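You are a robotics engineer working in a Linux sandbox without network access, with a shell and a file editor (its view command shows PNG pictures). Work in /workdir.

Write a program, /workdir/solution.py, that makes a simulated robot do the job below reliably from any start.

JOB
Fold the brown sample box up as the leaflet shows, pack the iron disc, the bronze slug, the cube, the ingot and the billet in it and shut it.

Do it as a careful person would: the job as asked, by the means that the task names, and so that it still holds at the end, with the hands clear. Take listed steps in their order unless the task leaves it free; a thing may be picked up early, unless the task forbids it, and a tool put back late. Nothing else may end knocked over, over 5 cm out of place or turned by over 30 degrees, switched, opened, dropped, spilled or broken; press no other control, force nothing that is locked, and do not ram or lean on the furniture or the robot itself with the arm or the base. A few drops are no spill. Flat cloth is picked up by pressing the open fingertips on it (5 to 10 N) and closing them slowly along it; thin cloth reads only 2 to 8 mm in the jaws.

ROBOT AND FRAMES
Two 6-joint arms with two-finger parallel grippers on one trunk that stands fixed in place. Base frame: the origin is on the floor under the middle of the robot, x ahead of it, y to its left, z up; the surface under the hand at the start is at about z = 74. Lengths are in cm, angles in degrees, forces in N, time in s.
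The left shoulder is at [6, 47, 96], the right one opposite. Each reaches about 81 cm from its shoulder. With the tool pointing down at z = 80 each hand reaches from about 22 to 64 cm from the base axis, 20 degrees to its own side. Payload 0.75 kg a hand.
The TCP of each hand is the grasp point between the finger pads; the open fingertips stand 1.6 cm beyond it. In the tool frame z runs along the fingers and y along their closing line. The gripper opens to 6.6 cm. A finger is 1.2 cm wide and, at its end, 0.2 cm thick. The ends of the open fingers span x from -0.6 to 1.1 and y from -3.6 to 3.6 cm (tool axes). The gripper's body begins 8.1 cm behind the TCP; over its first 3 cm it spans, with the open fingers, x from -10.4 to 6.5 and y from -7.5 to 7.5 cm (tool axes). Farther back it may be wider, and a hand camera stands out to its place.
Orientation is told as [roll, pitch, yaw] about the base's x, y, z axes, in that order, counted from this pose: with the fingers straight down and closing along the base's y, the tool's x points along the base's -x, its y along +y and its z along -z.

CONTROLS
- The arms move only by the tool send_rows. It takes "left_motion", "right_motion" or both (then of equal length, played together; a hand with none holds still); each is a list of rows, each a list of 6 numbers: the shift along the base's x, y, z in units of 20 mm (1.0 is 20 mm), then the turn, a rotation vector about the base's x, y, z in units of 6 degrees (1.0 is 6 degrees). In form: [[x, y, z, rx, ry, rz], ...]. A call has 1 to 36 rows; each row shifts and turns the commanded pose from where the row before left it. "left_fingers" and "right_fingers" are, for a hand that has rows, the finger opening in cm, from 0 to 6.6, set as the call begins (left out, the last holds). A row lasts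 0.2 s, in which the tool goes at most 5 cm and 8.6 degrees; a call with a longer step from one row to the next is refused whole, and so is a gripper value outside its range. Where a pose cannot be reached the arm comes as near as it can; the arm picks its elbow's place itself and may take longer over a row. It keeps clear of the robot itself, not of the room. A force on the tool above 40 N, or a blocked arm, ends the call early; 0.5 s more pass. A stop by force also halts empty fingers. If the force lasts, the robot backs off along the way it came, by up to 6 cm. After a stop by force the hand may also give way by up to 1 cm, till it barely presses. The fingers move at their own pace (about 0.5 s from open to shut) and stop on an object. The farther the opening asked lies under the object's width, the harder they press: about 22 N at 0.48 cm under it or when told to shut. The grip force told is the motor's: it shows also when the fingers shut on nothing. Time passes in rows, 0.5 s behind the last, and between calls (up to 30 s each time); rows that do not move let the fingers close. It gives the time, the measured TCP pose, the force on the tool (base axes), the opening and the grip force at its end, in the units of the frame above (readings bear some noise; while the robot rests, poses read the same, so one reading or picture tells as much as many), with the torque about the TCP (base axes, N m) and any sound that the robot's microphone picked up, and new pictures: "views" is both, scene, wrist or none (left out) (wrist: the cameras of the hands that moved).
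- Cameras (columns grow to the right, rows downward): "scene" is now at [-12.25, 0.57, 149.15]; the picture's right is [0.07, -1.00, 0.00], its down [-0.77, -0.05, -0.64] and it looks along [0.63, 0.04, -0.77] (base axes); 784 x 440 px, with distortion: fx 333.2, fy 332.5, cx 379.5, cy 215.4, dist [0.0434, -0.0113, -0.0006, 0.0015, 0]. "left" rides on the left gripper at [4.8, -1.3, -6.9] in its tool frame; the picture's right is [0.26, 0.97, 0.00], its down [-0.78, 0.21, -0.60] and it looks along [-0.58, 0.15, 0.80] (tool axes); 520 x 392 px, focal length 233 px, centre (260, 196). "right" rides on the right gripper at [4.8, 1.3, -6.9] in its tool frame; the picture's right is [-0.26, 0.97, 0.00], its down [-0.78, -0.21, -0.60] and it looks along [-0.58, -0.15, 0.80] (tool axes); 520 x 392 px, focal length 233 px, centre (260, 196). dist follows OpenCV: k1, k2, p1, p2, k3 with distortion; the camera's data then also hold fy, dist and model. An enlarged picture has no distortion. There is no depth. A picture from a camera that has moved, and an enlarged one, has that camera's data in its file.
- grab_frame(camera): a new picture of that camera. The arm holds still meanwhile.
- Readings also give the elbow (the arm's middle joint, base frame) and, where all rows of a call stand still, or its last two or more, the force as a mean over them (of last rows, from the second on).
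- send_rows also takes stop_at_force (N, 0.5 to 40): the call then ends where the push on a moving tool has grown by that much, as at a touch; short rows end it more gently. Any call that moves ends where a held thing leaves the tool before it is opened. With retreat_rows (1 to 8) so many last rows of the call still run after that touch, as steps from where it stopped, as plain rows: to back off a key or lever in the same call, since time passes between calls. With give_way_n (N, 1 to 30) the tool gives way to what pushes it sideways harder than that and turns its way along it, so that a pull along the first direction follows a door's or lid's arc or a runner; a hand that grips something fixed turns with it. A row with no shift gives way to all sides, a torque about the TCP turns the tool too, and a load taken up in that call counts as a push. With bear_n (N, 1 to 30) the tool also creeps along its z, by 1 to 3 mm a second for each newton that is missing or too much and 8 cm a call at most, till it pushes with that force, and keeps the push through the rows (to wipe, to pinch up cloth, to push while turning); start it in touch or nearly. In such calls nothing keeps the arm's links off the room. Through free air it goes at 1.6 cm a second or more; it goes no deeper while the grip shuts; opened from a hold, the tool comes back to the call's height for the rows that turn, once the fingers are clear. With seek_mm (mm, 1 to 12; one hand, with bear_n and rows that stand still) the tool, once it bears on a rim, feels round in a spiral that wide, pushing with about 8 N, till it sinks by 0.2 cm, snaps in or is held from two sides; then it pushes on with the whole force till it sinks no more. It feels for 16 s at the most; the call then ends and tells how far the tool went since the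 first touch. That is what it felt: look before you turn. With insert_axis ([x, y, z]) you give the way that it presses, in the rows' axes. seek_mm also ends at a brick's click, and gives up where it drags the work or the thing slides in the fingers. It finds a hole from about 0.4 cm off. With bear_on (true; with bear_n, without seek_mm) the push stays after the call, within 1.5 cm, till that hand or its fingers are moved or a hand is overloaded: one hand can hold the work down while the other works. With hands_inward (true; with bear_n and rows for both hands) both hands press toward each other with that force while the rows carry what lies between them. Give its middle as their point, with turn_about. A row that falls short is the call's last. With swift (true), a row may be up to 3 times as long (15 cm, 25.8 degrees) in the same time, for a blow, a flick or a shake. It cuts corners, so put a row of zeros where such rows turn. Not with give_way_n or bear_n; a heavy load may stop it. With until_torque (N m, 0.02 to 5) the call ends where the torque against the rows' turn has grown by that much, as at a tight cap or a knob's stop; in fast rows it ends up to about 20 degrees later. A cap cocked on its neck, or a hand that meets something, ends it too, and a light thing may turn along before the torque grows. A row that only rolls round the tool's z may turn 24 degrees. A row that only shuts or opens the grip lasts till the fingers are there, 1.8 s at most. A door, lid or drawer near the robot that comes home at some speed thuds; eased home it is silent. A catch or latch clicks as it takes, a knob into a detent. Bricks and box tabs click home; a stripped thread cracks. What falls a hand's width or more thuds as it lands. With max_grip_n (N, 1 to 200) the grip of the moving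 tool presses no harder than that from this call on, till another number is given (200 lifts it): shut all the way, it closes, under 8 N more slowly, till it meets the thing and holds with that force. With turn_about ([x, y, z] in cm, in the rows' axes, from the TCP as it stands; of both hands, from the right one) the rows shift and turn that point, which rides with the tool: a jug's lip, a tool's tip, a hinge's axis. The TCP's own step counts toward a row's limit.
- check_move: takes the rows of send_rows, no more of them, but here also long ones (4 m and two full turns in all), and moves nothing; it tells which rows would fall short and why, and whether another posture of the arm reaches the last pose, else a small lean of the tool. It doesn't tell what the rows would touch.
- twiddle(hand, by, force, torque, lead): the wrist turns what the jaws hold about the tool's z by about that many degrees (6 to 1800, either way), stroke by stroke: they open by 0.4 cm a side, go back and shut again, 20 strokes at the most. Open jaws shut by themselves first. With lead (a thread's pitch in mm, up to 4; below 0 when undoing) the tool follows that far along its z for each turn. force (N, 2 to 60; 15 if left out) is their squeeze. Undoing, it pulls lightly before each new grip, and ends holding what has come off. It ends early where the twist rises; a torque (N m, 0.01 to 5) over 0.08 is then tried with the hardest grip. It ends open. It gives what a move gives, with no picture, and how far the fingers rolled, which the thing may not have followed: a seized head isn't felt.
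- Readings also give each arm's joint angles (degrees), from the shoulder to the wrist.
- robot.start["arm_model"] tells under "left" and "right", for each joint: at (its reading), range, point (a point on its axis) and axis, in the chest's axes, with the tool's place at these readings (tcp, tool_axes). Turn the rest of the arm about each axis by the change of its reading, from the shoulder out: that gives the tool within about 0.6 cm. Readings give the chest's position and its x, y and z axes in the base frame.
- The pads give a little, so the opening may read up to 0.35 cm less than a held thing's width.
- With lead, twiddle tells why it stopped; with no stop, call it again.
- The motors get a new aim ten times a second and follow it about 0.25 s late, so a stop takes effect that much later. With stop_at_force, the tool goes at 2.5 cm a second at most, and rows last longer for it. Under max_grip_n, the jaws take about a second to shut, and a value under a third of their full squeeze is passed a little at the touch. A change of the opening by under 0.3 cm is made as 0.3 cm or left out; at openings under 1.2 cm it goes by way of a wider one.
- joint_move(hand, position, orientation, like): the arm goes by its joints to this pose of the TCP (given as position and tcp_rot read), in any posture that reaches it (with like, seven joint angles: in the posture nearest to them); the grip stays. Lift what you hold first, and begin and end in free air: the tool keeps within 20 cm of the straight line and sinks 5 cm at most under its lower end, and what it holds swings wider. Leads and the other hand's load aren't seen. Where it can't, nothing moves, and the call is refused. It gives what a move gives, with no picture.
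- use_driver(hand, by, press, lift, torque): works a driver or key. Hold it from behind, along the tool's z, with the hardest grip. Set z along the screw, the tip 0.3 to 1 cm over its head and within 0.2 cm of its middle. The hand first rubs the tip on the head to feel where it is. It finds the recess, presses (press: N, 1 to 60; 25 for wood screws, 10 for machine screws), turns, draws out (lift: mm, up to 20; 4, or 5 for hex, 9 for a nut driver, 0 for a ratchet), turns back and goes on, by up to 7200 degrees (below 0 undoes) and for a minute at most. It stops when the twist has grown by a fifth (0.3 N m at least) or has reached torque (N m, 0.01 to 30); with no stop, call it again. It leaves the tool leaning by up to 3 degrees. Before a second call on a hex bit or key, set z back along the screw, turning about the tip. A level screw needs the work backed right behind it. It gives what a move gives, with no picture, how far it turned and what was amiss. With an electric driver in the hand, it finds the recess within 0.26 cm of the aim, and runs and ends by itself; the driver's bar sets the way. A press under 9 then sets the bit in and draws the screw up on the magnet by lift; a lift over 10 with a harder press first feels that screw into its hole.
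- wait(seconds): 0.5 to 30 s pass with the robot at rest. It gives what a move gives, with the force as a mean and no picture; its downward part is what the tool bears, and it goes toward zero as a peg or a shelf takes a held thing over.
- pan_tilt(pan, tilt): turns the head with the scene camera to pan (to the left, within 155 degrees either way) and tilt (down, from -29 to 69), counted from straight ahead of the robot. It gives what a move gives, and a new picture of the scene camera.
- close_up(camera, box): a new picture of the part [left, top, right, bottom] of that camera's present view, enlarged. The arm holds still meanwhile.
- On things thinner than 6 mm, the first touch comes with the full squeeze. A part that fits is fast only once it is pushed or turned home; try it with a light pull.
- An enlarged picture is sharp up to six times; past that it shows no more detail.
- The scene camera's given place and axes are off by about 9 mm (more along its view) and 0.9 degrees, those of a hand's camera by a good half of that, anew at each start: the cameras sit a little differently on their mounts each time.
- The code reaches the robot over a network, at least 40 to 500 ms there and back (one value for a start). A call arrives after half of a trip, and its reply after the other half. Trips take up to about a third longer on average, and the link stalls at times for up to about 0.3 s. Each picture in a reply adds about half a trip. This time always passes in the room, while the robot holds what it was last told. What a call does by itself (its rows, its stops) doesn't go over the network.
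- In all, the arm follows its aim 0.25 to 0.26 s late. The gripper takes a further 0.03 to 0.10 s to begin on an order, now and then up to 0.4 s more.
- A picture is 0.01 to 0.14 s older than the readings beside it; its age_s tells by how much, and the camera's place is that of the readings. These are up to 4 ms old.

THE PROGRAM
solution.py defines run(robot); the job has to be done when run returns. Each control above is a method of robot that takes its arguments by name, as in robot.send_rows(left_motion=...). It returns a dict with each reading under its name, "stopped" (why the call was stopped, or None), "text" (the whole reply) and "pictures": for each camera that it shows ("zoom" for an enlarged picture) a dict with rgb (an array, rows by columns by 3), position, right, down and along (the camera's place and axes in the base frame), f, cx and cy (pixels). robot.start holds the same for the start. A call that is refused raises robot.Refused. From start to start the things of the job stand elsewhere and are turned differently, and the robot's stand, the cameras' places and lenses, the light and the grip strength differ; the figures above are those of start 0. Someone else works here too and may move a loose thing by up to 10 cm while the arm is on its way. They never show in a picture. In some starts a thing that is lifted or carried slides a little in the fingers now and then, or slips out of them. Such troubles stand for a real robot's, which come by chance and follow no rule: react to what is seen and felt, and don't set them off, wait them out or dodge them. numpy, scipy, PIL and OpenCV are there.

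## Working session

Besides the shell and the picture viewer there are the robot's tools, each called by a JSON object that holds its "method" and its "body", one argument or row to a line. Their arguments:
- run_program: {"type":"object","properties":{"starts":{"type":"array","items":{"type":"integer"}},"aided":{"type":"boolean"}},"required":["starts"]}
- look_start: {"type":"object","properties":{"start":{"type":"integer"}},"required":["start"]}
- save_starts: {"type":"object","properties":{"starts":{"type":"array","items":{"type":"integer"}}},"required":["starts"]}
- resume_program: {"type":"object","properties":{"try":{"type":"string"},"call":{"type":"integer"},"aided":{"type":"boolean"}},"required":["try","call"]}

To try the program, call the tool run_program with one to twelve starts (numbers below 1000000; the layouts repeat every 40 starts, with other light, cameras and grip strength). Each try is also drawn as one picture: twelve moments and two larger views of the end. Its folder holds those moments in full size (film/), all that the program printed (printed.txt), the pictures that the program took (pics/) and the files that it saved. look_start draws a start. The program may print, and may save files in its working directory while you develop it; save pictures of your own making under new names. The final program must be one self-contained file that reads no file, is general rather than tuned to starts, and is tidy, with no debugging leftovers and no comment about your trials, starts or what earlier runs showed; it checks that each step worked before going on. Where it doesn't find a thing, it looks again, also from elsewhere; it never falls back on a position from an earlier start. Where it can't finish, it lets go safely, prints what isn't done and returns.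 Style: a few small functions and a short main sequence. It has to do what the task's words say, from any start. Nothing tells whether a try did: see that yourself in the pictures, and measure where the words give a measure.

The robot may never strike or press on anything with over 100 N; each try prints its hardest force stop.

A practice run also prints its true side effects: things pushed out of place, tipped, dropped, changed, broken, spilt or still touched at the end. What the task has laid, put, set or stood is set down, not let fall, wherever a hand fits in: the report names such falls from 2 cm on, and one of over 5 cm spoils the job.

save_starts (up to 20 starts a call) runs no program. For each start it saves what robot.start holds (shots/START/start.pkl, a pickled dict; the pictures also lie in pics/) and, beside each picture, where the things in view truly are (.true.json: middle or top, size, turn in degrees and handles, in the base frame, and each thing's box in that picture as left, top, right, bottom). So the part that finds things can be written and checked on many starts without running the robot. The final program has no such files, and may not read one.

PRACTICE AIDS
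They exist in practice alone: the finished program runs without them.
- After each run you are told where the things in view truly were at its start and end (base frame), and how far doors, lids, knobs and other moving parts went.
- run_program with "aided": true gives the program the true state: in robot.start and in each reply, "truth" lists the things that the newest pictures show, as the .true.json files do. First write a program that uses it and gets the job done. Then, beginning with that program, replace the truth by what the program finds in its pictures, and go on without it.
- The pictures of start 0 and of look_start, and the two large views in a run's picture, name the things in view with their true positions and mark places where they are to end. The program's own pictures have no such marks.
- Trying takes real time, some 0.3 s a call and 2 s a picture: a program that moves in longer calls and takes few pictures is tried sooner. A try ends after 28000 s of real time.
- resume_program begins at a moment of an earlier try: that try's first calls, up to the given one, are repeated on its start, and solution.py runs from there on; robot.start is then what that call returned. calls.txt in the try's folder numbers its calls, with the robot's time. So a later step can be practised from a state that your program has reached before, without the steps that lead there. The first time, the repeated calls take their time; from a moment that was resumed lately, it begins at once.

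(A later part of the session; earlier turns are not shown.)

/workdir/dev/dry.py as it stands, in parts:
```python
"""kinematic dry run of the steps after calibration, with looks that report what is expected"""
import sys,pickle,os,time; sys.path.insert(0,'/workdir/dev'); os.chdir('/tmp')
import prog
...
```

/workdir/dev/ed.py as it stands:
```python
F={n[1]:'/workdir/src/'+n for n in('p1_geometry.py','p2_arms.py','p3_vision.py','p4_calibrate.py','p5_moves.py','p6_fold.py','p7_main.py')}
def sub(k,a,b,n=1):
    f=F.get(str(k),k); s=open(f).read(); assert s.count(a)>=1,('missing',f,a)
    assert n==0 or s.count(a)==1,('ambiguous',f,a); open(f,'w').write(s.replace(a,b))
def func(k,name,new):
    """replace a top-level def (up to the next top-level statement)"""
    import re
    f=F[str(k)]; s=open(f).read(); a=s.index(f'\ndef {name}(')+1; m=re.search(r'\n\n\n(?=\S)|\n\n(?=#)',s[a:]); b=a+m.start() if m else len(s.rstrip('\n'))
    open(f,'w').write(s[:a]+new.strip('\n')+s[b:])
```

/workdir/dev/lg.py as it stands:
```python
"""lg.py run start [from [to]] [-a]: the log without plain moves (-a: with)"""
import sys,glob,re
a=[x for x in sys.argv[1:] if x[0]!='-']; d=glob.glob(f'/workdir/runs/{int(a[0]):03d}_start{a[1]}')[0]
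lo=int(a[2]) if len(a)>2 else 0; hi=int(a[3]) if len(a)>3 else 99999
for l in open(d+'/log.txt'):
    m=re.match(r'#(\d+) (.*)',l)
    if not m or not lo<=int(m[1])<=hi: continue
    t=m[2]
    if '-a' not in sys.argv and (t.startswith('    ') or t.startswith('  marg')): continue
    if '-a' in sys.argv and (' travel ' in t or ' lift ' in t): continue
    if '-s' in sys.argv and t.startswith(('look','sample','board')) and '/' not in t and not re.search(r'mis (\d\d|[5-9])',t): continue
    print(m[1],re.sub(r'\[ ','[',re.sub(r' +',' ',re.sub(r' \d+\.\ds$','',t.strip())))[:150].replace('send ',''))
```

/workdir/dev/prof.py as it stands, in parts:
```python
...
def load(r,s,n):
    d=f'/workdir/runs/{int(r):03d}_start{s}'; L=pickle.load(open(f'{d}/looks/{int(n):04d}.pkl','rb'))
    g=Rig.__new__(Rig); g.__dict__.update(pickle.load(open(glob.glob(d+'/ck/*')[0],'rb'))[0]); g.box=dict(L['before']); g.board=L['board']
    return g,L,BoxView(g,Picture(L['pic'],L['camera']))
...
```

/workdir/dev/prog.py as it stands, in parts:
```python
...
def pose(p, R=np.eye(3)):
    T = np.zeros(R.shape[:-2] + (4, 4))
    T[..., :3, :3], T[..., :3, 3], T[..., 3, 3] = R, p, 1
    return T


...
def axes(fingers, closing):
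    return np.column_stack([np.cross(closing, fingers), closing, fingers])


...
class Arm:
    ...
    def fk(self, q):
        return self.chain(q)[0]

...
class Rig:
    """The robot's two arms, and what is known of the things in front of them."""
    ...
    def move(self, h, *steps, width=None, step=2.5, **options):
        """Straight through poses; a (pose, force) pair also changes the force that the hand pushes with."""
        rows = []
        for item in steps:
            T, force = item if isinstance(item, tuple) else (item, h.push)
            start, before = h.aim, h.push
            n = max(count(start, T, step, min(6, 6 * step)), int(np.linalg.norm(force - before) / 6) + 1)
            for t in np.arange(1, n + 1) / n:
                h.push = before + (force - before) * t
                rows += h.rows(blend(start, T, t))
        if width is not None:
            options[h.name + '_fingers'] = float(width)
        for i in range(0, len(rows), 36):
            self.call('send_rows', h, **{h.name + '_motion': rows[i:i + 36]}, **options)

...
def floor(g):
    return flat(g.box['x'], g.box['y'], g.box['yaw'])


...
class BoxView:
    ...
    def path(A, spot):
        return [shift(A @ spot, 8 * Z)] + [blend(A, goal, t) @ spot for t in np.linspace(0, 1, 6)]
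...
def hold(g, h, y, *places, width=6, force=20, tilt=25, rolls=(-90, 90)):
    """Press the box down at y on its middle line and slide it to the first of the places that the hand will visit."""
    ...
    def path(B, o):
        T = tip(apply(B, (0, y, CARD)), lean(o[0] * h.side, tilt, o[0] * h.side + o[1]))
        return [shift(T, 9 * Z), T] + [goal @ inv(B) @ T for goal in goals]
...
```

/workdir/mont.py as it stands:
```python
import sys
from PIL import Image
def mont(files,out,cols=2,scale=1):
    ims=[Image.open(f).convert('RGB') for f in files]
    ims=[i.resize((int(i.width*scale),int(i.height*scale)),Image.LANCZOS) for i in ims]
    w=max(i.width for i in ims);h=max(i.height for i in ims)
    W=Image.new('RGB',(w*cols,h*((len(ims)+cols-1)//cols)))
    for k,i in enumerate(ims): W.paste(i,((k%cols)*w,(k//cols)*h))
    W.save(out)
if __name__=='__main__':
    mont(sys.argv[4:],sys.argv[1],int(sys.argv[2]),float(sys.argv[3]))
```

View /workdir/runs/095_start18/film.png

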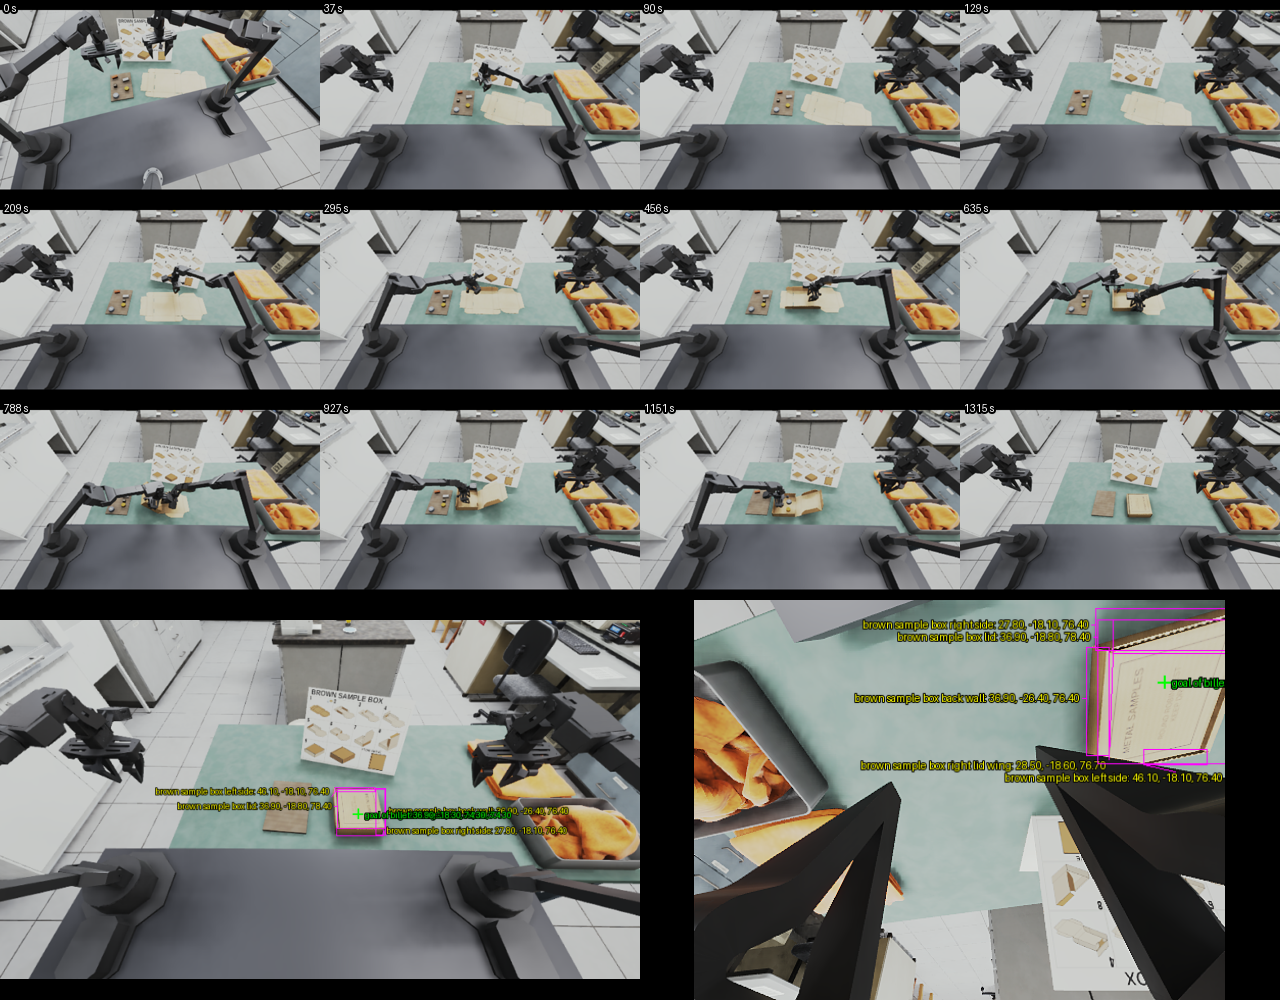

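```bash
cd /workdir
python3 dev/lg.py 95 18 100 700 -s | cut -c1-130
```

```text
103 STEP crease the left side t=179
131 look 36.4 -7.5 180.6 d[-0.25 0.07 -0.37] ls 22/? mis 0.9
131 STEP raise the left side t=235
150 look 37.8 -6.9 179.9 d[-0.17 0.02 -0.1 ] ls 83/82 lfe -3/-1 lbe -3/-1 mis 0.3
150 STEP crease the right side t=279
176 look 44.4 -6.6 179.2 d[-0.17 0.09 0.25] rs 21/? mis 0.7
176 STEP raise the right side t=330
195 look 44.3 -6.8 180.5 d[-0.18 0.07 0.49] rs 57/138! rfe -0/-9! rbe 2/-9! mis 0.1
195 RETRY raise the right side
206 look 44.7 -6.5 181.6 d[-0.21 0.06 -0.44] rs 57/139! rfe 1/-10! rbe 2/-10! mis 0.1
206 RETRY raise the right side
209 look 43.4 -7.3 179.2 d[-0.17 0.05 0.25] rs 57/136! rfe 1/-5! rbe 2/-5! mis 0.1
212 look 43.9 -6.9 179.6 d[-0.21 0.02 -0.41] rs 57/83! mis 0.2
223 look 44.0 -6.7 180.4 d[-0.23 0.03 0.37] rs 84/84 rfe -1/-1 rbe -3/-1 mis 0.2
223 STEP fold the left front ear in t=440
234 look 37.6 -6.9 180.0 d[-0.17 0.09 0.01] mis 10.8
237 look 37.0 -7.0 180.6 d[-0.16 0.06 -0.37] mis 10.3
238 look 37.0 -7.0 180.7 d[-0.18 0.07 -0.32] mis 10.2
240 look 37.0 -7.0 180.7 d[-0.19 0.06 -0.3 ] mis 10.2
246 look 37.0 -7.1 180.7 d[-0.2 0.07 -0.27] ls 79/78 lfe 76/75 mis 9.5
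246 STEP fold the right front ear in t=492
258 look 41.8 -7.4 179.3 d[-0.23 0.09 0.25] rs 82/81 rfe 76/74 mis 0.5
258 STEP crease the front wall t=520
269 look 41.7 -7.4 179.3 d[-0.24 0.06 0.29] mis 7.3
284 look 41.8 -7.1 180.5 d[-0.16 0.01 -0.51] fw 14/? rs 84/? mis 0.5
284 STEP roll the front wall over t=576
287 look 41.8 -7.1 180.5 d[-0.17 0.01 -0.54] mis 12.0
308 HEARD : click, click
324 look 43.0 -7.2 180.7 d[-0.21 -0.06 -0.34] fw 86/? rs 92/? ls 89/? mis 1.0
324 STEP fold the left back ear in t=659
327 look 43.0 -7.1 180.8 d[-0.21 0.04 -0.21] iw 89/95 mis 0.0
332 look 40.2 4.4 180.0 d[-0.27 -0.06 0.01] mis 6.9
335 look 39.9 5.0 179.7 d[-0.26 -0.02 -0.31] mis 7.0
336 look 39.9 5.0 179.7 d[-0.26 -0.02 -0.3 ] mis 6.8
344 look 39.9 5.0 179.6 d[-0.28 -0.05 -0.36] ls 90/89 lbe 92/91 mis 6.9
344 STEP fold the right back ear in t=709
345 look 39.9 5.0 179.6 d[-0.29 -0.05 -0.37] mis 6.5
347 look 39.9 5.1 179.6 d[-0.29 -0.04 -0.39] mis 11.6
353 look 39.9 5.1 179.6 d[-0.29 -0.02 -0.39] rs 91/90 rbe 92/92 mis 6.3
353 STEP crease the back wall t=733
386 look 39.7 5.0 179.6 d[-0.26 -0.06 0.56] bw 17/? rs 91/? mis 0.0
386 STEP raise the back wall t=809
407 look 38.2 5.0 179.1 d[-0.24 -0.08 0.1 ] bw 34/36 l 2/? mis 9.4
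407 STEP crease the right wing t=854
410 look 42.5 5.1 180.6 d[-0.29 -0.08 0.58] mis 20.9
411 look 42.5 5.1 180.6 d[-0.29 -0.07 0.61] bw 33/34 l -0/? mis 14.7
413 look 42.5 5.2 180.7 d[-0.3 -0.04 0.67] bw 34/34 l -1/? mis 13.1
423 look 42.4 5.3 180.6 d[-0.27 -0.04 0.59] bw 33/32 l -1/? rw 58/? mis 14.6
423 STEP fold the right wing t=896
424 look 42.4 5.3 180.7 d[-0.27 -0.02 0.67] bw 32/32 l -0/? mis 15.3
426 look 42.4 5.3 180.7 d[-0.27 -0.02 0.68] bw 32/32 l -0/? mis 15.1
435 look 42.5 5.4 181.7 d[-0.28 -0.02 -0.26] bw 31/33 l 0/? rw 106/? mis 14.6
435 STEP crease the left wing t=927
436 look 42.5 5.4 181.8 d[-0.28 -0.02 -0.24] bw 32/33 l -1/? mis 13.6
438 look 42.5 5.4 181.7 d[-0.29 -0.03 -0.29] bw 33/33 l -1/? mis 11.4
448 look 42.5 5.4 181.7 d[-0.31 -0.09 0.65] bw 34/30 l -6/? lw 55/? mis 12.5
448 STEP fold the left wing t=966
449 look 42.5 5.4 181.6 d[-0.32 -0.1 0.64] bw 35/30 l -7/? mis 10.9
451 look 42.5 5.4 181.5 d[-0.22 -0.11 0.52] bw 35/30 l -7/? mis 9.9
460 look 42.1 5.1 178.9 d[-0.26 -0.06 -0.06] bw 37/33 l -8/? lw 103/? mis 10.9
460 STEP fold the flap t=1001
468 look 42.2 5.2 178.9 d[-0.28 -0.03 -0.09] bw 38/? l -9/? mis 0.0
470 look 42.2 5.2 178.9 d[-0.27 -0.04 -0.14] bw 37/? l -8/? mis 0.5
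480 look 42.2 5.2 178.6 d[-0.3 0. -0.36] bw 27/? l -6/? f 61/? mis 1.2
489 STEP pack the iron disc t=1062
490 look 37.1 6.8 180.9 d[-0.22 -0.22 1.9 ] mis 7.5
495 look 37.1 6.8 180.9 d[-0.22 -0.22 1.91] mis 7.5
505 look 37.0 6.9 179.2 d[-0.32 -0.07 0.18] mis 15.5
509 look 37.0 6.9 179.2 d[-0.31 -0.07 0.21] mis 15.2
509 STEP pack the bronze slug t=1090
510 look 37.1 6.8 181.0 d[-0.23 -0.24 2.01] mis 7.6
515 look 37.0 6.9 179.2 d[-0.32 -0.07 0.21] mis 15.1
525 look 37.0 6.9 179.2 d[-0.31 -0.08 0.22] mis 15.2
529 look 37.0 6.9 179.2 d[-0.31 -0.08 0.22] mis 15.1
529 STEP pack the cube t=1124
530 look 37.0 6.8 179.9 d[-0.33 -0.19 0.93] mis 13.2
535 look 37.0 6.9 179.2 d[-0.32 -0.07 0.2 ] mis 15.6
545 look 37.0 6.9 179.2 d[-0.31 -0.08 0.2 ] mis 15.3
549 look 37.0 6.9 179.2 d[-0.31 -0.08 0.23] mis 15.1
549 STEP pack the ingot t=1157
550 look 37.0 6.9 179.2 d[-0.31 -0.07 0.22] mis 15.0
555 look 37.0 6.9 179.2 d[-0.31 -0.07 0.18] mis 15.3
565 look 37.0 6.9 179.2 d[-0.31 -0.08 0.21] mis 15.4
569 look 37.0 6.9 179.2 d[-0.31 -0.07 0.22] mis 15.0
569 STEP pack the billet t=1189
570 look 37.0 6.9 179.2 d[-0.31 -0.07 0.23] mis 14.9
575 look 37.0 6.9 179.2 d[-0.31 -0.07 0.23] mis 15.0
585 look 37.0 6.9 179.2 d[-0.31 -0.08 0.21] mis 15.3
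589 look 37.0 6.9 179.2 d[-0.31 -0.08 0.2 ] mis 15.3
589 STEP push the box aside t=1222
590 look 37.0 6.9 179.2 d[-0.31 -0.08 0.21] mis 15.2
592 look 37.0 6.9 179.2 d[-0.31 -0.07 0.2 ] mis 15.2
599 look 36.8 -15.0 178.2 d[-0.16 3. -1.76] bw 81/28! l -33/-1! mis 51.6
601 look 36.8 -17.9 180.0 d[-0.23 0.1 -0.02] bw 29/28 l -2/-1 mis 0.0
601 STEP shut the lid t=1248
602 look 36.8 -17.9 180.0 d[-0.22 0.09 -0.01] bw 29/28 l -2/-1 mis 0.0
614 look 36.7 -18.1 180.2 d[-0.21 0.05 0.16] bw 89/87 l 90/94 f 84/? rw 92/101! lw 92/101! mis 0.0
614 STEP put the board back t=1286
```

```bash
cd /workdir && python3 dev/lg.py 95 0 484 563 -a | grep -v " look" | cut -c1-150; echo; python3 dev/lg.py 95 3 385 460 -a | grep -v "crease_wing\|grip" | cut -c1-130; ls runs/095_start0/pics | tail -32 | tr '\n' ' '; nproc
```

```text
484 sample iron disc [49.71 22.63 75. ] [-0.39 0.13]
485 margins l [15. 14. 15. -99. -5. 14. 15. 14.] [-29. 36. 75. 0. 69. -29.]
486 sample iron disc [49.71 22.63 75. ] [-0.39 0.13]
488 l pack_sample e [-0.1 0. -0. ] F [1. -0. 2.] w 6.27 at [50. 22.6 80.6]
489 l pack_sample e [-0.1 0. -0. ] F [2. -1. 2.] w 6.27 at [50. 22.7 77.1]
490 l grip e [-0.1 -0. -0.2] F [2. -2. 11.] w 3.99 at [50. 22.6 76.9]
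491 l pack_sample e [-0.2 0.1 -0.3] F [1. -1. -0.] w 3.99 at [40.4 4.1 77.4]
492 l pack_sample e [-0.2 0.1 -0.1] F [-2. 4. 6.] w 3.99 at [40.3 4.1 76.2]
493 l grip e [-0.2 0.1 -0.1] F [4. -3. 0.] w 4.86 at [40.4 4.1 76.2]
500 sample iron disc [40.25 4.08 74.29] [-0.25 0.18]
501 STEP pack the bronze slug t=858
504 sample bronze slug [45.31 30.53 75. ] [-0.29 0.23]
505 margins l [20. 20. 20. -99. -5. 18. 20. 20.] [-22. 23. 97. -0. 60. -22.]
506 sample bronze slug [45.21 30.43 75. ] [-0.39 0.13]
508 l pack_sample e [-0.1 0. -0.1] F [1. 0. 2.] w 5.59 at [45.5 30.5 80.5]
509 l pack_sample e [-0.2 0. -0.1] F [1. -1. 2.] w 5.59 at [45.4 30.5 77. ]
510 l grip e [-0.1 0. -0.1] F [-2. 0. 4.] w 3.08 at [45.4 30.5 77. ]
511 STOP send_rows stopped in row 12 (left hand): the held thing left the tool; the commanded pose is now the measured one
511 PRINT pack the bronze slug: stopped in row 12 (left hand): the held thing left the tool; the commanded pose is now the measured one
512 r let_go e [-0.4 -0.2 0.1] F [-1. -0. -1.] w 2.01 at [25.6 -44.2 106.1]
513 r grip e [-0.4 -0.2 0.1] F [-1. 1. 1.] w 3.5 at [25.6 -44.2 106.1]
514 join r let_go e [-0.4 -0.2 0.1] F [2. 0. 0.] w 3.5 at [25.6 -44.2 106.1]
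515 l let_go e [-0. 0. -0.] F [1. -1. 0.] w 0.0 at [38.7 15.3 81.6]
516 l grip e [-0. -0. -0.] F [-0. 0. 1.] w 1.48 at [38.7 15.3 81.6]
517 l let_go e [0.2 -0.3 0.9] F [0. -0. -3.] w 1.48 at [39. 15. 87.5]
520 join l let_go e [0.2 -0.3 1. ] F [2. -2. -0.] w 1.48 at [38.9 15. 93.6]
522 RETRY pack the bronze slug
525 sample bronze slug [40.41 18.63 75. ] [-0.29 0.13]
526 margins l [20. 20. 20. -5. -5. 20. 20. 20.] [-39. 26. 92. 0. 62. -39.]
527 sample bronze slug [40.41 18.63 75. ] [-0.29 0.13]
529 l pack_sample e [-0.1 -0.1 0. ] F [2. -0. 2.] w 5.62 at [40.6 18.6 80.6]
530 l pack_sample e [0.1 -0.7 1.6] F [-5. -0. 24.] w 5.55 at [40.8 17.9 78.7]
531 l grip e [0.4 -0.6 1.3] F [-0. 0. 16.] w 0.0 at [41.2 18.1 78.4]
531 PRINT pack the bronze slug: it is not in the fingers
532 r let_go e [-0.5 -0.2 0.1] F [-0. 0. 0.] w 3.5 at [25.5 -44.2 106.1]
533 r grip e [-0.5 -0.2 0.1] F [1. 2. 1.] w 5.02 at [25.5 -44.2 106.1]
534 join r let_go e [-0.5 -0.2 0.1] F [1. 1. 1.] w 5.02 at [25.5 -44.2 106.1]
535 l let_go e [0.4 -0.6 1.2] F [-0. 0. 15.] w 0.0 at [41.1 18. 78.3]
536 SHORT ["left hand out of reach, approached as far as the arm can: row 1 (row 1: the arm can't take that pose from this posture; short by 0.0 cm an
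536 l grip e [0.4 -0.6 1.3] F [1. -2. 1.] w 1.48 at [41.1 18. 78.4]
537 l let_go e [-0.1 -0.2 -0. ] F [-0. 1. -3.] w 1.48 at [40.6 18.4 82.1]
540 join l let_go e [0.1 -0.3 1.5] F [-3. 2. -2.] w 1.48 at [40.8 18.3 89.6]
542 RETRY pack the bronze slug
544 sample bronze slug [41.04 16.88 74. ] [0.04 0.18]
545 margins l [20. 20. 20. -5. -5. 20. 20. 20.] [-40. 30. 88. -0. 63. -41.]
549 sample bronze slug [41.04 16.88 74. ] [0.04 0.18]
551 l pack_sample e [-0. -0.2 0.7] F [-4. 2. 15.] w 5.51 at [41.4 16.6 80.3]
552 STOP send_rows stopped in row 4 (left hand): the force on the tool passed its limit at 44 N (the readings are from after the stop); the commanded 
552 PRINT pack the bronze slug: stopped in row 4 (left hand): the force on the tool passed its limit at 44 N (the readings are from after the stop); t
553 r let_go e [-0.5 -0.2 0.1] F [-2. -0. -1.] w 5.02 at [25.5 -44.2 106.1]
554 r grip e [-0.5 -0.2 0.1] F [-0. 0. 1.] w 6.5 at [25.5 -44.2 106.1]
555 join r let_go e [-0.5 -0.2 0.1] F [-0. -0. -1.] w 6.5 at [25.5 -44.2 106.1]
556 l let_go e [-0. 0. 0.] F [1. 2. 1.] w 5.55 at [42.3 15.7 80.3]
557 l grip e [-0. -0.1 -0. ] F [-0. 0. 0.] w 6.61 at [42.3 15.6 80.3]
558 l let_go e [0.3 -0.5 0.9] F [0. 0. -3.] w 6.61 at [42.4 15.4 86.2]
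561 join l let_go e [0.1 -0.3 0.7] F [3. -3. 0.] w 6.61 at [42.2 15.6 92. ]
563 RETRY pack the bronze slug
563 PRINT stopped

386 r raise_lid e [0. -0.1 0.1] F [5. 1. 1.] w 0.18 at [38.6 -15.8 92.3]
388 r raise_lid e [-0. 0.1 -0. ] F [0. -1. -3.] w 3.98 at [38.5 -18.8 96.7]
390 look 38.1 5.2 179.9 d[-0.86 -0.35 -0.08] bw 32/35 l 3/? mis 1.1
390 STEP crease the right wing t=633
391 l drag e [-0.1 0.5 0.1] F [-12. 5. 22.] w 6.0 at [42. 4.1 76.1]
392 l drag e [0. -0. 0.1] F [3. -6. 22.] w 6.0 at [42. 4.1 76. ]
393 look 42.2 5.2 180.4 d[-0.88 -0.46 -0.58] mis 6.8
394 look 42.2 5.3 180.4 d[-0.88 -0.44 -0.61] bw 27/33! l 5/? mis 2.6
395 margins r [16. -6.] [16. 10. 147. 101. 50. -68.]
396 look 42.2 5.3 180.5 d[-0.89 -0.4 -0.48] bw 26/33! l 5/? mis 2.6
406 look 42.2 5.4 180.5 d[-0.83 -0.42 -0.52] bw 28/30 l 2/? rw 59/? mis 0.4
406 STEP fold the right wing t=667
407 look 42.2 5.4 180.5 d[-0.82 -0.42 -0.49] bw 27/30 l 2/? mis 0.4
408 margins r [14. -15.] [13. 15. 143. 88. 58. -89.]
409 look 42.2 5.4 180.5 d[-0.83 -0.41 -0.53] bw 28/30 l 2/? mis 0.4
410 r hem_wing e [0.2 0. 0.1] F [-3. -1. 2.] w 3.59 at [30.4 -22.6 84.9]
411 r hem_wing e [-0.2 -0. -0.2] F [-7. -4. 5.] w 3.63 at [33.3 -17.5 81.7]
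412 r hem_wing e [-0.3 0.1 -0.2] F [-6. -2. 2.] w 2.58 at [35.5 -16.8 82.5]
416 r hem_wing e [-0. -0. -0.1] F [4. -0. -3.] w 6.6 at [35.8 -26.5 88.1]
418 look 42.4 5.6 182.7 d[-0.9 -0.43 -0.33] bw 24/30 l 3/? rw 104/? mis 0.8
418 STEP crease the left wing t=698
419 l drag e [0.1 0.7 0.1] F [-1. 10. 20.] w 5.98 at [42.1 4.2 76. ]
420 l drag e [-0. -0. 0.1] F [5. -6. 20.] w 5.98 at [42. 4.1 76. ]
421 look 42.3 5.4 182.5 d[-0.88 -0.4 -0.54] mis 1.1
422 l drag e [-0.2 0.3 0.1] F [-4. 11. 22.] w 6.0 at [42. 4. 76.1]
423 l drag e [-0. 0. 0.1] F [8. -8. 21.] w 5.98 at [42. 4.1 76.1]
424 look 42.3 5.4 182.5 d[-0.88 -0.41 -0.53] mis 1.0
425 look 42.3 5.4 182.3 d[-0.89 -0.41 -0.71] bw 25/30 l 3/? mis 0.8
426 margins r [-27. 1.] [6. 52. 69. 63. 82. 154.]
427 look 42.3 5.4 182.3 d[-0.91 -0.41 -0.68] bw 25/30 l 3/? mis 0.7
437 look 42.2 5.5 182.2 d[-0.91 -0.41 -0.76] bw 23/26 l 3/? lw 43/? mis 1.0
437 STEP fold the left wing t=734
438 l drag e [-0.2 0.3 0.1] F [-7. 11. 21.] w 6.03 at [42.1 3.8 76. ]
439 l drag e [-0. -0. 0.1] F [4. -2. 23.] w 6.03 at [42.1 3.8 76. ]
440 look 42.4 5.2 181.5 d[-0.89 -0.41 -0.46] mis 1.0
441 look 42.4 5.2 181.6 d[-0.89 -0.41 -0.44] bw 23/27 l 4/? mis 0.8
441 margins r [-30. -2.] [9. -30. 118. 0. 92. 8.]
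441 PRINT fold the left wing: out of the right arm's reach
442 r let_go e [-0.3 -0. 0. ] F [2. 0. 1.] w 2.0 at [25.7 -44. 106. ]
444 join r let_go e [-0.3 -0.1 0. ] F [3. -0. 1.] w 3.5 at [25.7 -44.1 106. ]
445 l let_go e [-0. 0. 0.1] F [4. -1. 11.] w 6.0 at [42.1 3.9 76.1]
447 l let_go e [-0.2 0.1 -0.3] F [5. -4. -2.] w 6.6 at [42. 5.6 80.4]
450 join l let_go e [0. 0.1 -0.2] F [-0. 0. -3.] w 6.6 at [42.2 5.6 86.4]
452 look 42.4 5.2 181.6 d[-0.84 -0.46 -0.36] bw 22/? l 4/-0 rw 104/94! lw 40/? mis 0.8
452 RETRY fold the left wing
453 look 42.4 5.2 181.6 d[-0.84 -0.46 -0.37] mis 0.8
454 margins l [20. 20. 19. 18. 15. -6.] [-44. 39. 77. -23. 50. 59.]
455 look 42.4 5.2 181.7 d[-0.85 -0.46 -0.35] mis 0.9
456 l land e [-0.1 0. -0.1] F [0. 0. 2.] w 6.0 at [42.3 3.7 76.9]
457 l land e [-0.2 0.1 0. ] F [2. -4. 25.] w 5.98 at [42.2 3.7 76. ]
458 look 42.4 5.2 181.6 d[-0.81 -0.39 -0.39] bw 23/27 l 3/? mis 0.7
458 margins r [-30. -2.] [9. -31. 119. -0. 92. 9.]
458 PRINT fold the left wing: out of the right arm's reach
459 r let_go e [-0.4 -0.1 0. ] F [1. 1. 0.] w 3.5 at [25.6 -44.1 106. ]
560_zoom.json 560_zoom.png 575_zoom.json 575_zoom.png 576_zoom.json 576_zoom.png 577_zoom.json 577_zoom.png 578_zoom.json 578_zoom.png 580_zoom.json 580_zoom.png 581_zoom.json 581_zoom.png 596_zoom.json 596_zoom.png 597_zoom.json 597_zoom.png 598_zoom.json 598_zoom.png 600_zoom.json 600_zoom.png 601_zoom.json 601_zoom.png 602_zoom.json 602_zoom.png 603_zoom.json 603_zoom.png 604_zoom.json 604_zoom.png 617_zoom.json 617_zoom.png 2
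```

```bash
cd /workdir && P=runs/095_start0/pics; ls $P/*.png | tail -24 | tr '\n' ' ' | sed "s#$P/##g"; python3 mont.py /tmp/m.png 3 0.55 $(ls $P/*_zoom.png | tail -15 | sed -n '2p;3p;5p;7p;8p;10p;12p;14p;15p')
```

```text
551_zoom.png 552_zoom.png 553_zoom.png 554_zoom.png 555_zoom.png 556_zoom.png 557_zoom.png 559_zoom.png 560_zoom.png 575_zoom.png 576_zoom.png 577_zoom.png 578_zoom.png 580_zoom.png 581_zoom.png 596_zoom.png 597_zoom.png 598_zoom.png 600_zoom.png 601_zoom.png 602_zoom.png 603_zoom.png 604_zoom.png 617_zoom.png 
```

View /tmp/m.png

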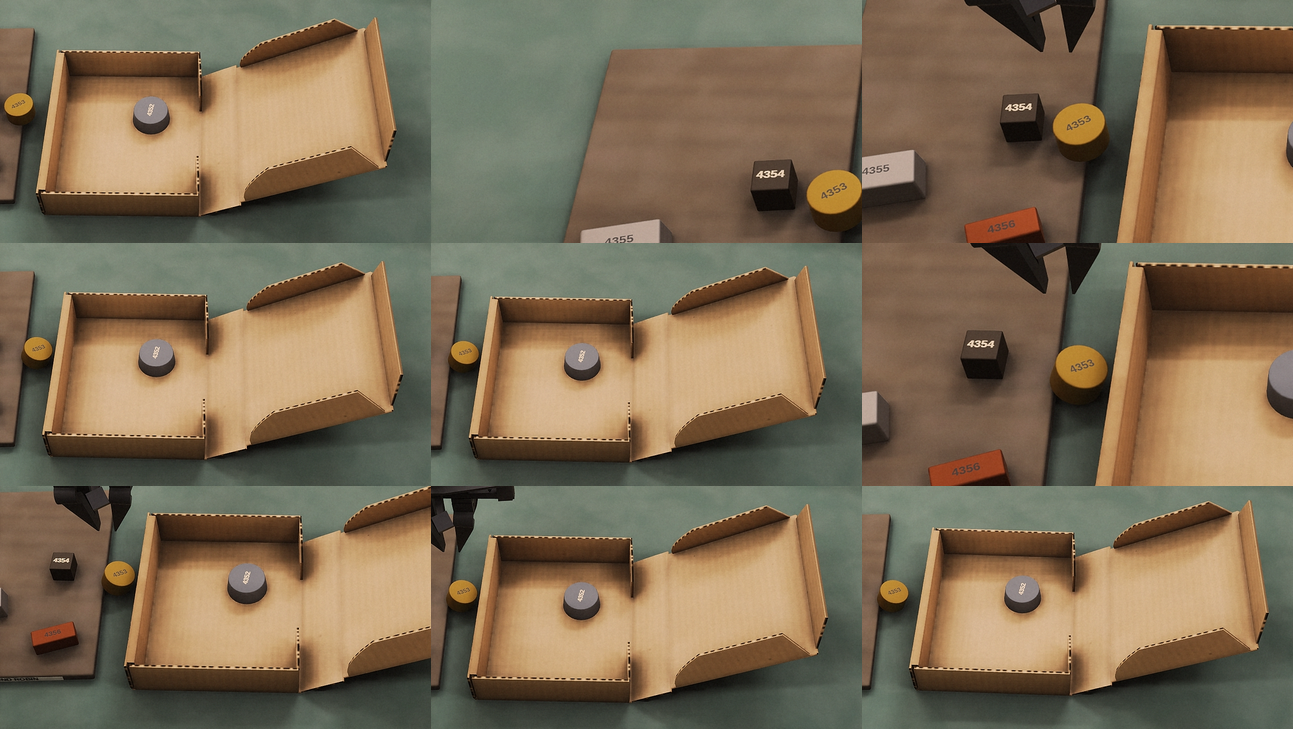

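```bash
cd /workdir && cat > dev/marg.py <<'E'
"""margins of an operation for given box states; the holding hand is placed as hold() would"""
import sys,pickle,os,copy; sys.path.insert(0,'/workdir/dev'); os.chdir('/tmp')
import prog
from prog import *
np.set_printoptions(precision=0,suppress=True,linewidth=200)
class Got(Exception): pass
def call(g,control,h=None,**a):
    if h:
        h.q,h.at=h.q_aim,h.aim; w=a.get(h.name+'_fingers')
        if w is not None: h.width=w
    g.reply={'text':''}; return g.reply
Rig.call=call
prog.look=lambda g,ranges={}:floor(g)
_hold=prog.hold
def hold(g,h,y,*places,**k): _hold(g,h,y,**k)
prog.hold=hold
_reach=prog.reach
def reach(g,h,path,options,width=5,where=None):
    B=(where or prog.look)(g)
    if sys._getframe(1).f_code.co_name=='hold': return _reach(g,h,path,options,width,prog.look)
    raise Got(max(g.margin(h,path(B,o),width)[0] for o in options))
prog.reach=reach
def margin(run,step,op,*a,**box):
    d,_=pickle.load(open(f'/workdir/runs/{run}/ck/{step}.pkl','rb')); g=Rig.__new__(Rig); g.__dict__.update(d)
    g.box.update(yaw=180); g.box.update({k.replace('_',' '):v for k,v in box.items()})
    for h in (g.left,g.right):
        h.holding=None; h.q=h.q_aim=g.margin(h,[pose([26,44*h.side,106],axes(-Z,Y))],5)[1]; h.at=h.aim=h.fk(h.q)
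    try: getattr(prog,op)(g,*a)
    except Got as e: return e.args[0]
    except Trouble: return -99
E
python3 - <<'E'
import sys; sys.path.insert(0,'/workdir/dev')
from marg import *
for op,s,a in (('crease_wing',-1,0),('hem_wing',-1,50),('crease_wing',1,0),('hem_wing',1,50)):
    print(op,s)
    for bw in (22,28,36):
        print(' bw',bw,*[np.array([margin('095_start3','crease the right wing',op,s,x=x,y=y,back_wall=bw,lid=0,left_wing=a,right_wing=a) for x in ((36,38,40,42) if s<0 else (40,42,44,46))]) for y in (2,5,8)])
E
```

```text
crease_wing -1
 bw 22 [8. 8. 8. 3.] [8. 8. 8. 3.] [8. 8. 8. 3.]
 bw 28 [20. 20. 20.  9.] [20. 20. 20.  9.] [20. 20. 18.  9.]
 bw 36 [20. 20. 20. 18.] [20. 20. 20. 18.] [20. 20. 20. 18.]
hem_wing -1
 bw 22 [10. 10. 10. -0.] [10. 10. 10. -0.] [10. 10. 10. -0.]
 bw 28 [20. 20. 17.  7.] [20. 20. 17.  7.] [20. 20. 17.  7.]
 bw 36 [20. 20. 20. 16.] [20. 20. 20. 16.] [20. 20. 20. 16.]
crease_wing 1
 bw 22 [-3.  8.  8.  8.] [-3.  8.  8.  8.] [-3.  8.  8.  8.]
 bw 28 [-0. 11. 20. 20.] [-0. 11. 20. 20.] [-0. 11. 20. 20.]
 bw 36 [11. 19. 20. 20.] [11. 19. 20. 20.] [11. 19. 20. 20.]
hem_wing 1
 bw 22 [-1. 10. 10. 10.] [-1. 10. 10. 10.] [-1. 10. 10. 10.]
 bw 28 [-1. 11. 20. 20.] [-1. 11. 20. 20.] [-1. 11. 20. 20.]
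 bw 36 [ 7. 17. 20. 20.] [ 7. 17. 20. 20.] [ 7. 17. 20. 20.]
```

```bash
cd /workdir && grep " look " runs/095_start18/log.txt | awk '{gsub("s","",$NF); t+=$NF; n++} END {print n, t}'; grep -c . runs/095_start18/calls.txt; ls runs/095_start18/pics/*.png | wc -l; sed -n '1,12p;100,118p' runs/095_start18/calls.txt | cut -c1-110; ls -la --time-style=full-iso runs/095_start18/ck | awk '{print $7,$9,$10,$11,$12}' | sort | cut -c1-8,19-60 | tr '\n' ';'; free -g | head -2; du -sh runs; df -h /workdir | tail -1
```

```text
138 49.7
629
217
1 2.2 s joint_move
2 4.3 s joint_move
3 6.1 s pan_tilt
4 6.9 s close_up
5 7.7 s close_up
6 8.5 s close_up
7 9.3 s close_up
8 10.2 s close_up
9 11.3 s close_up
10 12.8 s send_rows
11 16.5 s joint_move
12 17.1 s grab_frame
100 175.9 s send_rows
101 178.8 s joint_move
102 179.4 s close_up
103 180.6 s close_up
104 181.7 s close_up
105 184.9 s joint_move
106 185.5 s close_up
107 188.4 s send_rows
108 190.8 s send_rows
109 192.4 s send_rows
110 194.0 s send_rows
111 194.6 s close_up
112 197.8 s send_rows
113 199.7 s send_rows
114 202.2 s joint_move
115 202.7 s close_up
116 206.1 s joint_move
117 206.7 s close_up
118 209.0 s send_rows
    ;00:54:34 slide the board aside.pkl;00:55:30 lay the blank out.pkl;00:56:51 crease the left side.pkl;00:58:21 raise the left side.pkl;00:59:44 crease the right side.pkl;01:01:09 raise the right side.pkl;01:04:39 fold the left front;01:06:06 fold the right front;01:07:01 crease the front wall.pkl;01:08:33 roll the front wall;01:11:12 fold the left back;01:12:48 fold the right back;01:13:38 crease the back wall.pkl;01:15:36 raise the back wall.pkl;01:17:03 crease the right wing.pkl;01:18:37 fold the right wing.pkl;01:19:40 crease the left wing.pkl;01:21:00 fold the left wing.pkl;01:22:08 fold the flap.pkl ;01:23:56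 pack the iron disc.pkl;01:24:43 pack the bronze slug.pkl;01:25:29 pack the cube.pkl ;01:26:17 pack the ingot.pkl ;01:26:59 pack the billet.pkl ;01:27:44 push the box aside.pkl;01:28:23 shut the lid.pkl ;01:29:33 .   ;01:29:33 put the board back.pkl;01:30:53 ..   ;               total        used        free      shared  buff/cache   available
Mem:               3           0           3           0           0           3
3.5G	runs
/dev/vda        252G  5.0G   77G   7% /
```

```bash
cd /workdir && for s in 0 3 18; do echo start $s; grep -A3 "hem_wing.* w 2\.[3-9]" runs/095_start$s/log.txt | grep -v "^--" | cut -c1-110 | grep -v "w 6"; done; grep "sample cube\|board \[" runs/095_start18/log.txt | cut -c1-100; grep -h "lid wing" runs/095_start3/printed.txt | head -2; python3 dev/lg.py 95 0 280 325 -a | grep -v look| sed -n '12,26p';  python3 dev/lg.py 95 18 600 630 -a | grep -v look
```

```text
start 0
#418     send r hem_wing e [-0.4  0.1 -0.3] F [-7. -2.  2.] w 2.51 at [ 35.4 -16.7  83.1]
#419     send r grip e [-0.4  0.1 -0.3] F [-6. -2.  1.] w 0.42 at [ 35.5 -16.7  83.1]
#443     send r hem_wing e [ 0.6 -0.4  0. ] F [ 9.  0. -3.] w 2.58 at [ 49.8 -16.7  83.5]
#444     send r grip e [ 0.5 -0.4  0. ] F [ 7.  1. -1.] w 0.42 at [ 49.8 -16.7  83.5]
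start 3
#412     send r hem_wing e [-0.3  0.1 -0.2] F [-6. -2.  2.] w 2.58 at [ 35.5 -16.8  82.5]
#413     send r grip e [-0.2  0.1 -0.2] F [-6. -2.  2.] w 0.81 at [ 35.6 -16.9  82.5]
start 18
#429     send r hem_wing e [-0.2  0.1 -0.1] F [-4. -0.  1.] w 2.83 at [ 35.9 -16.6  83.3]
#430     send r grip e [-0.2  0.  -0.1] F [-8. -2.  3.] w 0.42 at [ 35.9 -16.6  83.3]
#454     send r hem_wing e [ 0.9 -0.5  0.3] F [ 9. -1. -2.] w 2.62 at [ 50.6 -17.1  83.2]
#455     send r grip e [ 0.8 -0.4  0.2] F [ 8. -0.  0.] w 0.28 at [ 50.4 -17.   83.2]
#6 board [41.93  8.92] 86 ?
#57 board [40.92  8.42] 86 ?
#62 sample cube [40.91 12.43 75.  ] [-0.29  0.03]
#66 board [40.93  8.42] 86 ?
#69 board [40.92  8.43] 86 [-0.08  0.03]
#78 board [41.16 26.89] 87 [-0.14 -0.11]
#532 sample cube [40.25 23.16 75.  ] [-0.35 -0.04]
#534 sample cube [40.25 23.16 75.  ] [-0.35 -0.04]
#548 sample cube [36.86  9.8  74.29] [-0.34  0.  ]
#616 board [41.17 26.9 ] 87 [-0.13 -0.1 ]
#619 board [41.19 26.94] 87 [-0.11 -0.06]
#628 board [40.17  7.65] 85 ?
293 l roll_over e [-0.2 0.2 -0.2] F [-2. -9. 9.] w 0.84 at [42.3 0.6 75.9]
294 l roll_over e [-0. 0.4 -0.2] F [5. -7. 3.] w 1.48 at [42.5 0.9 75.9]
295 l roll_over e [-0.1 0.3 -0.5] F [2. -3. -5.] w 1.6 at [42.4 0.9 76.5]
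296 HEARD : click, click
296 l roll_over e [-0.2 0.2 -0.5] F [5. -17. 7.] w 0.84 at [42.3 0.8 76.5]
297 l roll_over e [-0.2 0.2 0.1] F [2. -14. 23.] w 0.84 at [42.3 0.8 76.5]
298 l roll_over e [-0.2 0.1 0.1] F [-9. 8. 7.] w 0.84 at [42.3 0.8 76.5]
299 l grip e [-0.2 0.1 0.1] F [3. -4. -0.] w 5.02 at [42.3 0.8 76.5]
302 l roll_over e [0. 0.1 -0.3] F [5. -6. -3.] w 0.0 at [42.5 0.3 82.1]
303 l roll_over e [0.1 0. 0.1] F [-0. 0. 4.] w 0.0 at [42.6 0.2 79.5]
304 l roll_over e [0.1 0. 0.2] F [8. -8. 19.] w 0.0 at [42.6 0.2 79.4]
307 r roll_over e [-0. 0.1 0.2] F [-5. -3. 11.] w 3.31 at [34.4 -12.4 76.2]
308 r grip e [-0.2 0.1 0.2] F [-4. -1. 9.] w 6.54 at [34.3 -12.3 76.2]
313 STEP fold the left back ear in t=503
315 margins l [6. 7. 10. 12. 9. -3.] [-52. 50. 55. -10. 52. -157.]
601 STEP shut the lid t=1248
604 margins r [20. -99.] [-38. 31. 109. 48. 97. -60.]
606 r shut_lid e [0.1 -11.2 14. ] F [-0. -2. -3.] w 5.99 at [37.3 -24.9 95.2]
607 r shut_lid e [0. 0.2 0.2] F [-3. -3. 1.] w 6.04 at [37.1 -13.6 81.3]
608 r shut_lid e [0. 0.2 0.2] F [4. 5. 0.] w 5.97 at [37.1 -14. 81.1]
609 r shut_lid e [-0.1 -0.1 -0.3] F [2. 2. 4.] w 5.96 at [37. -14.2 80.6]
614 STEP put the board back t=1286
616 board [41.17 26.9 ] 87 [-0.13 -0.1 ]
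617 margins l [-5. 20. -5. 20. 10. 20. 8. 20. -5. 10. -6. 11.] [-30. 21. 104. 0. 55. 0.]
619 board [41.19 26.94] 87 [-0.11 -0.06]
620 l land e [-0.1 0.1 -0. ] F [0. -0. 1.] w 5.0 at [41.3 26.8 77.7]
621 l land e [-0.2 0.1 -0.1] F [2. 1. 23.] w 4.97 at [41.3 26.8 76.6]
622 l drag e [-1. -0.8 -0.1] F [-3. 10. 20.] w 5.08 at [40.2 7.4 76.6]
623 l drag e [0. 0. -0.1] F [3. -3. 24.] w 4.99 at [40.2 7.5 76.6]
628 board [40.17 7.65] 85 ?
```

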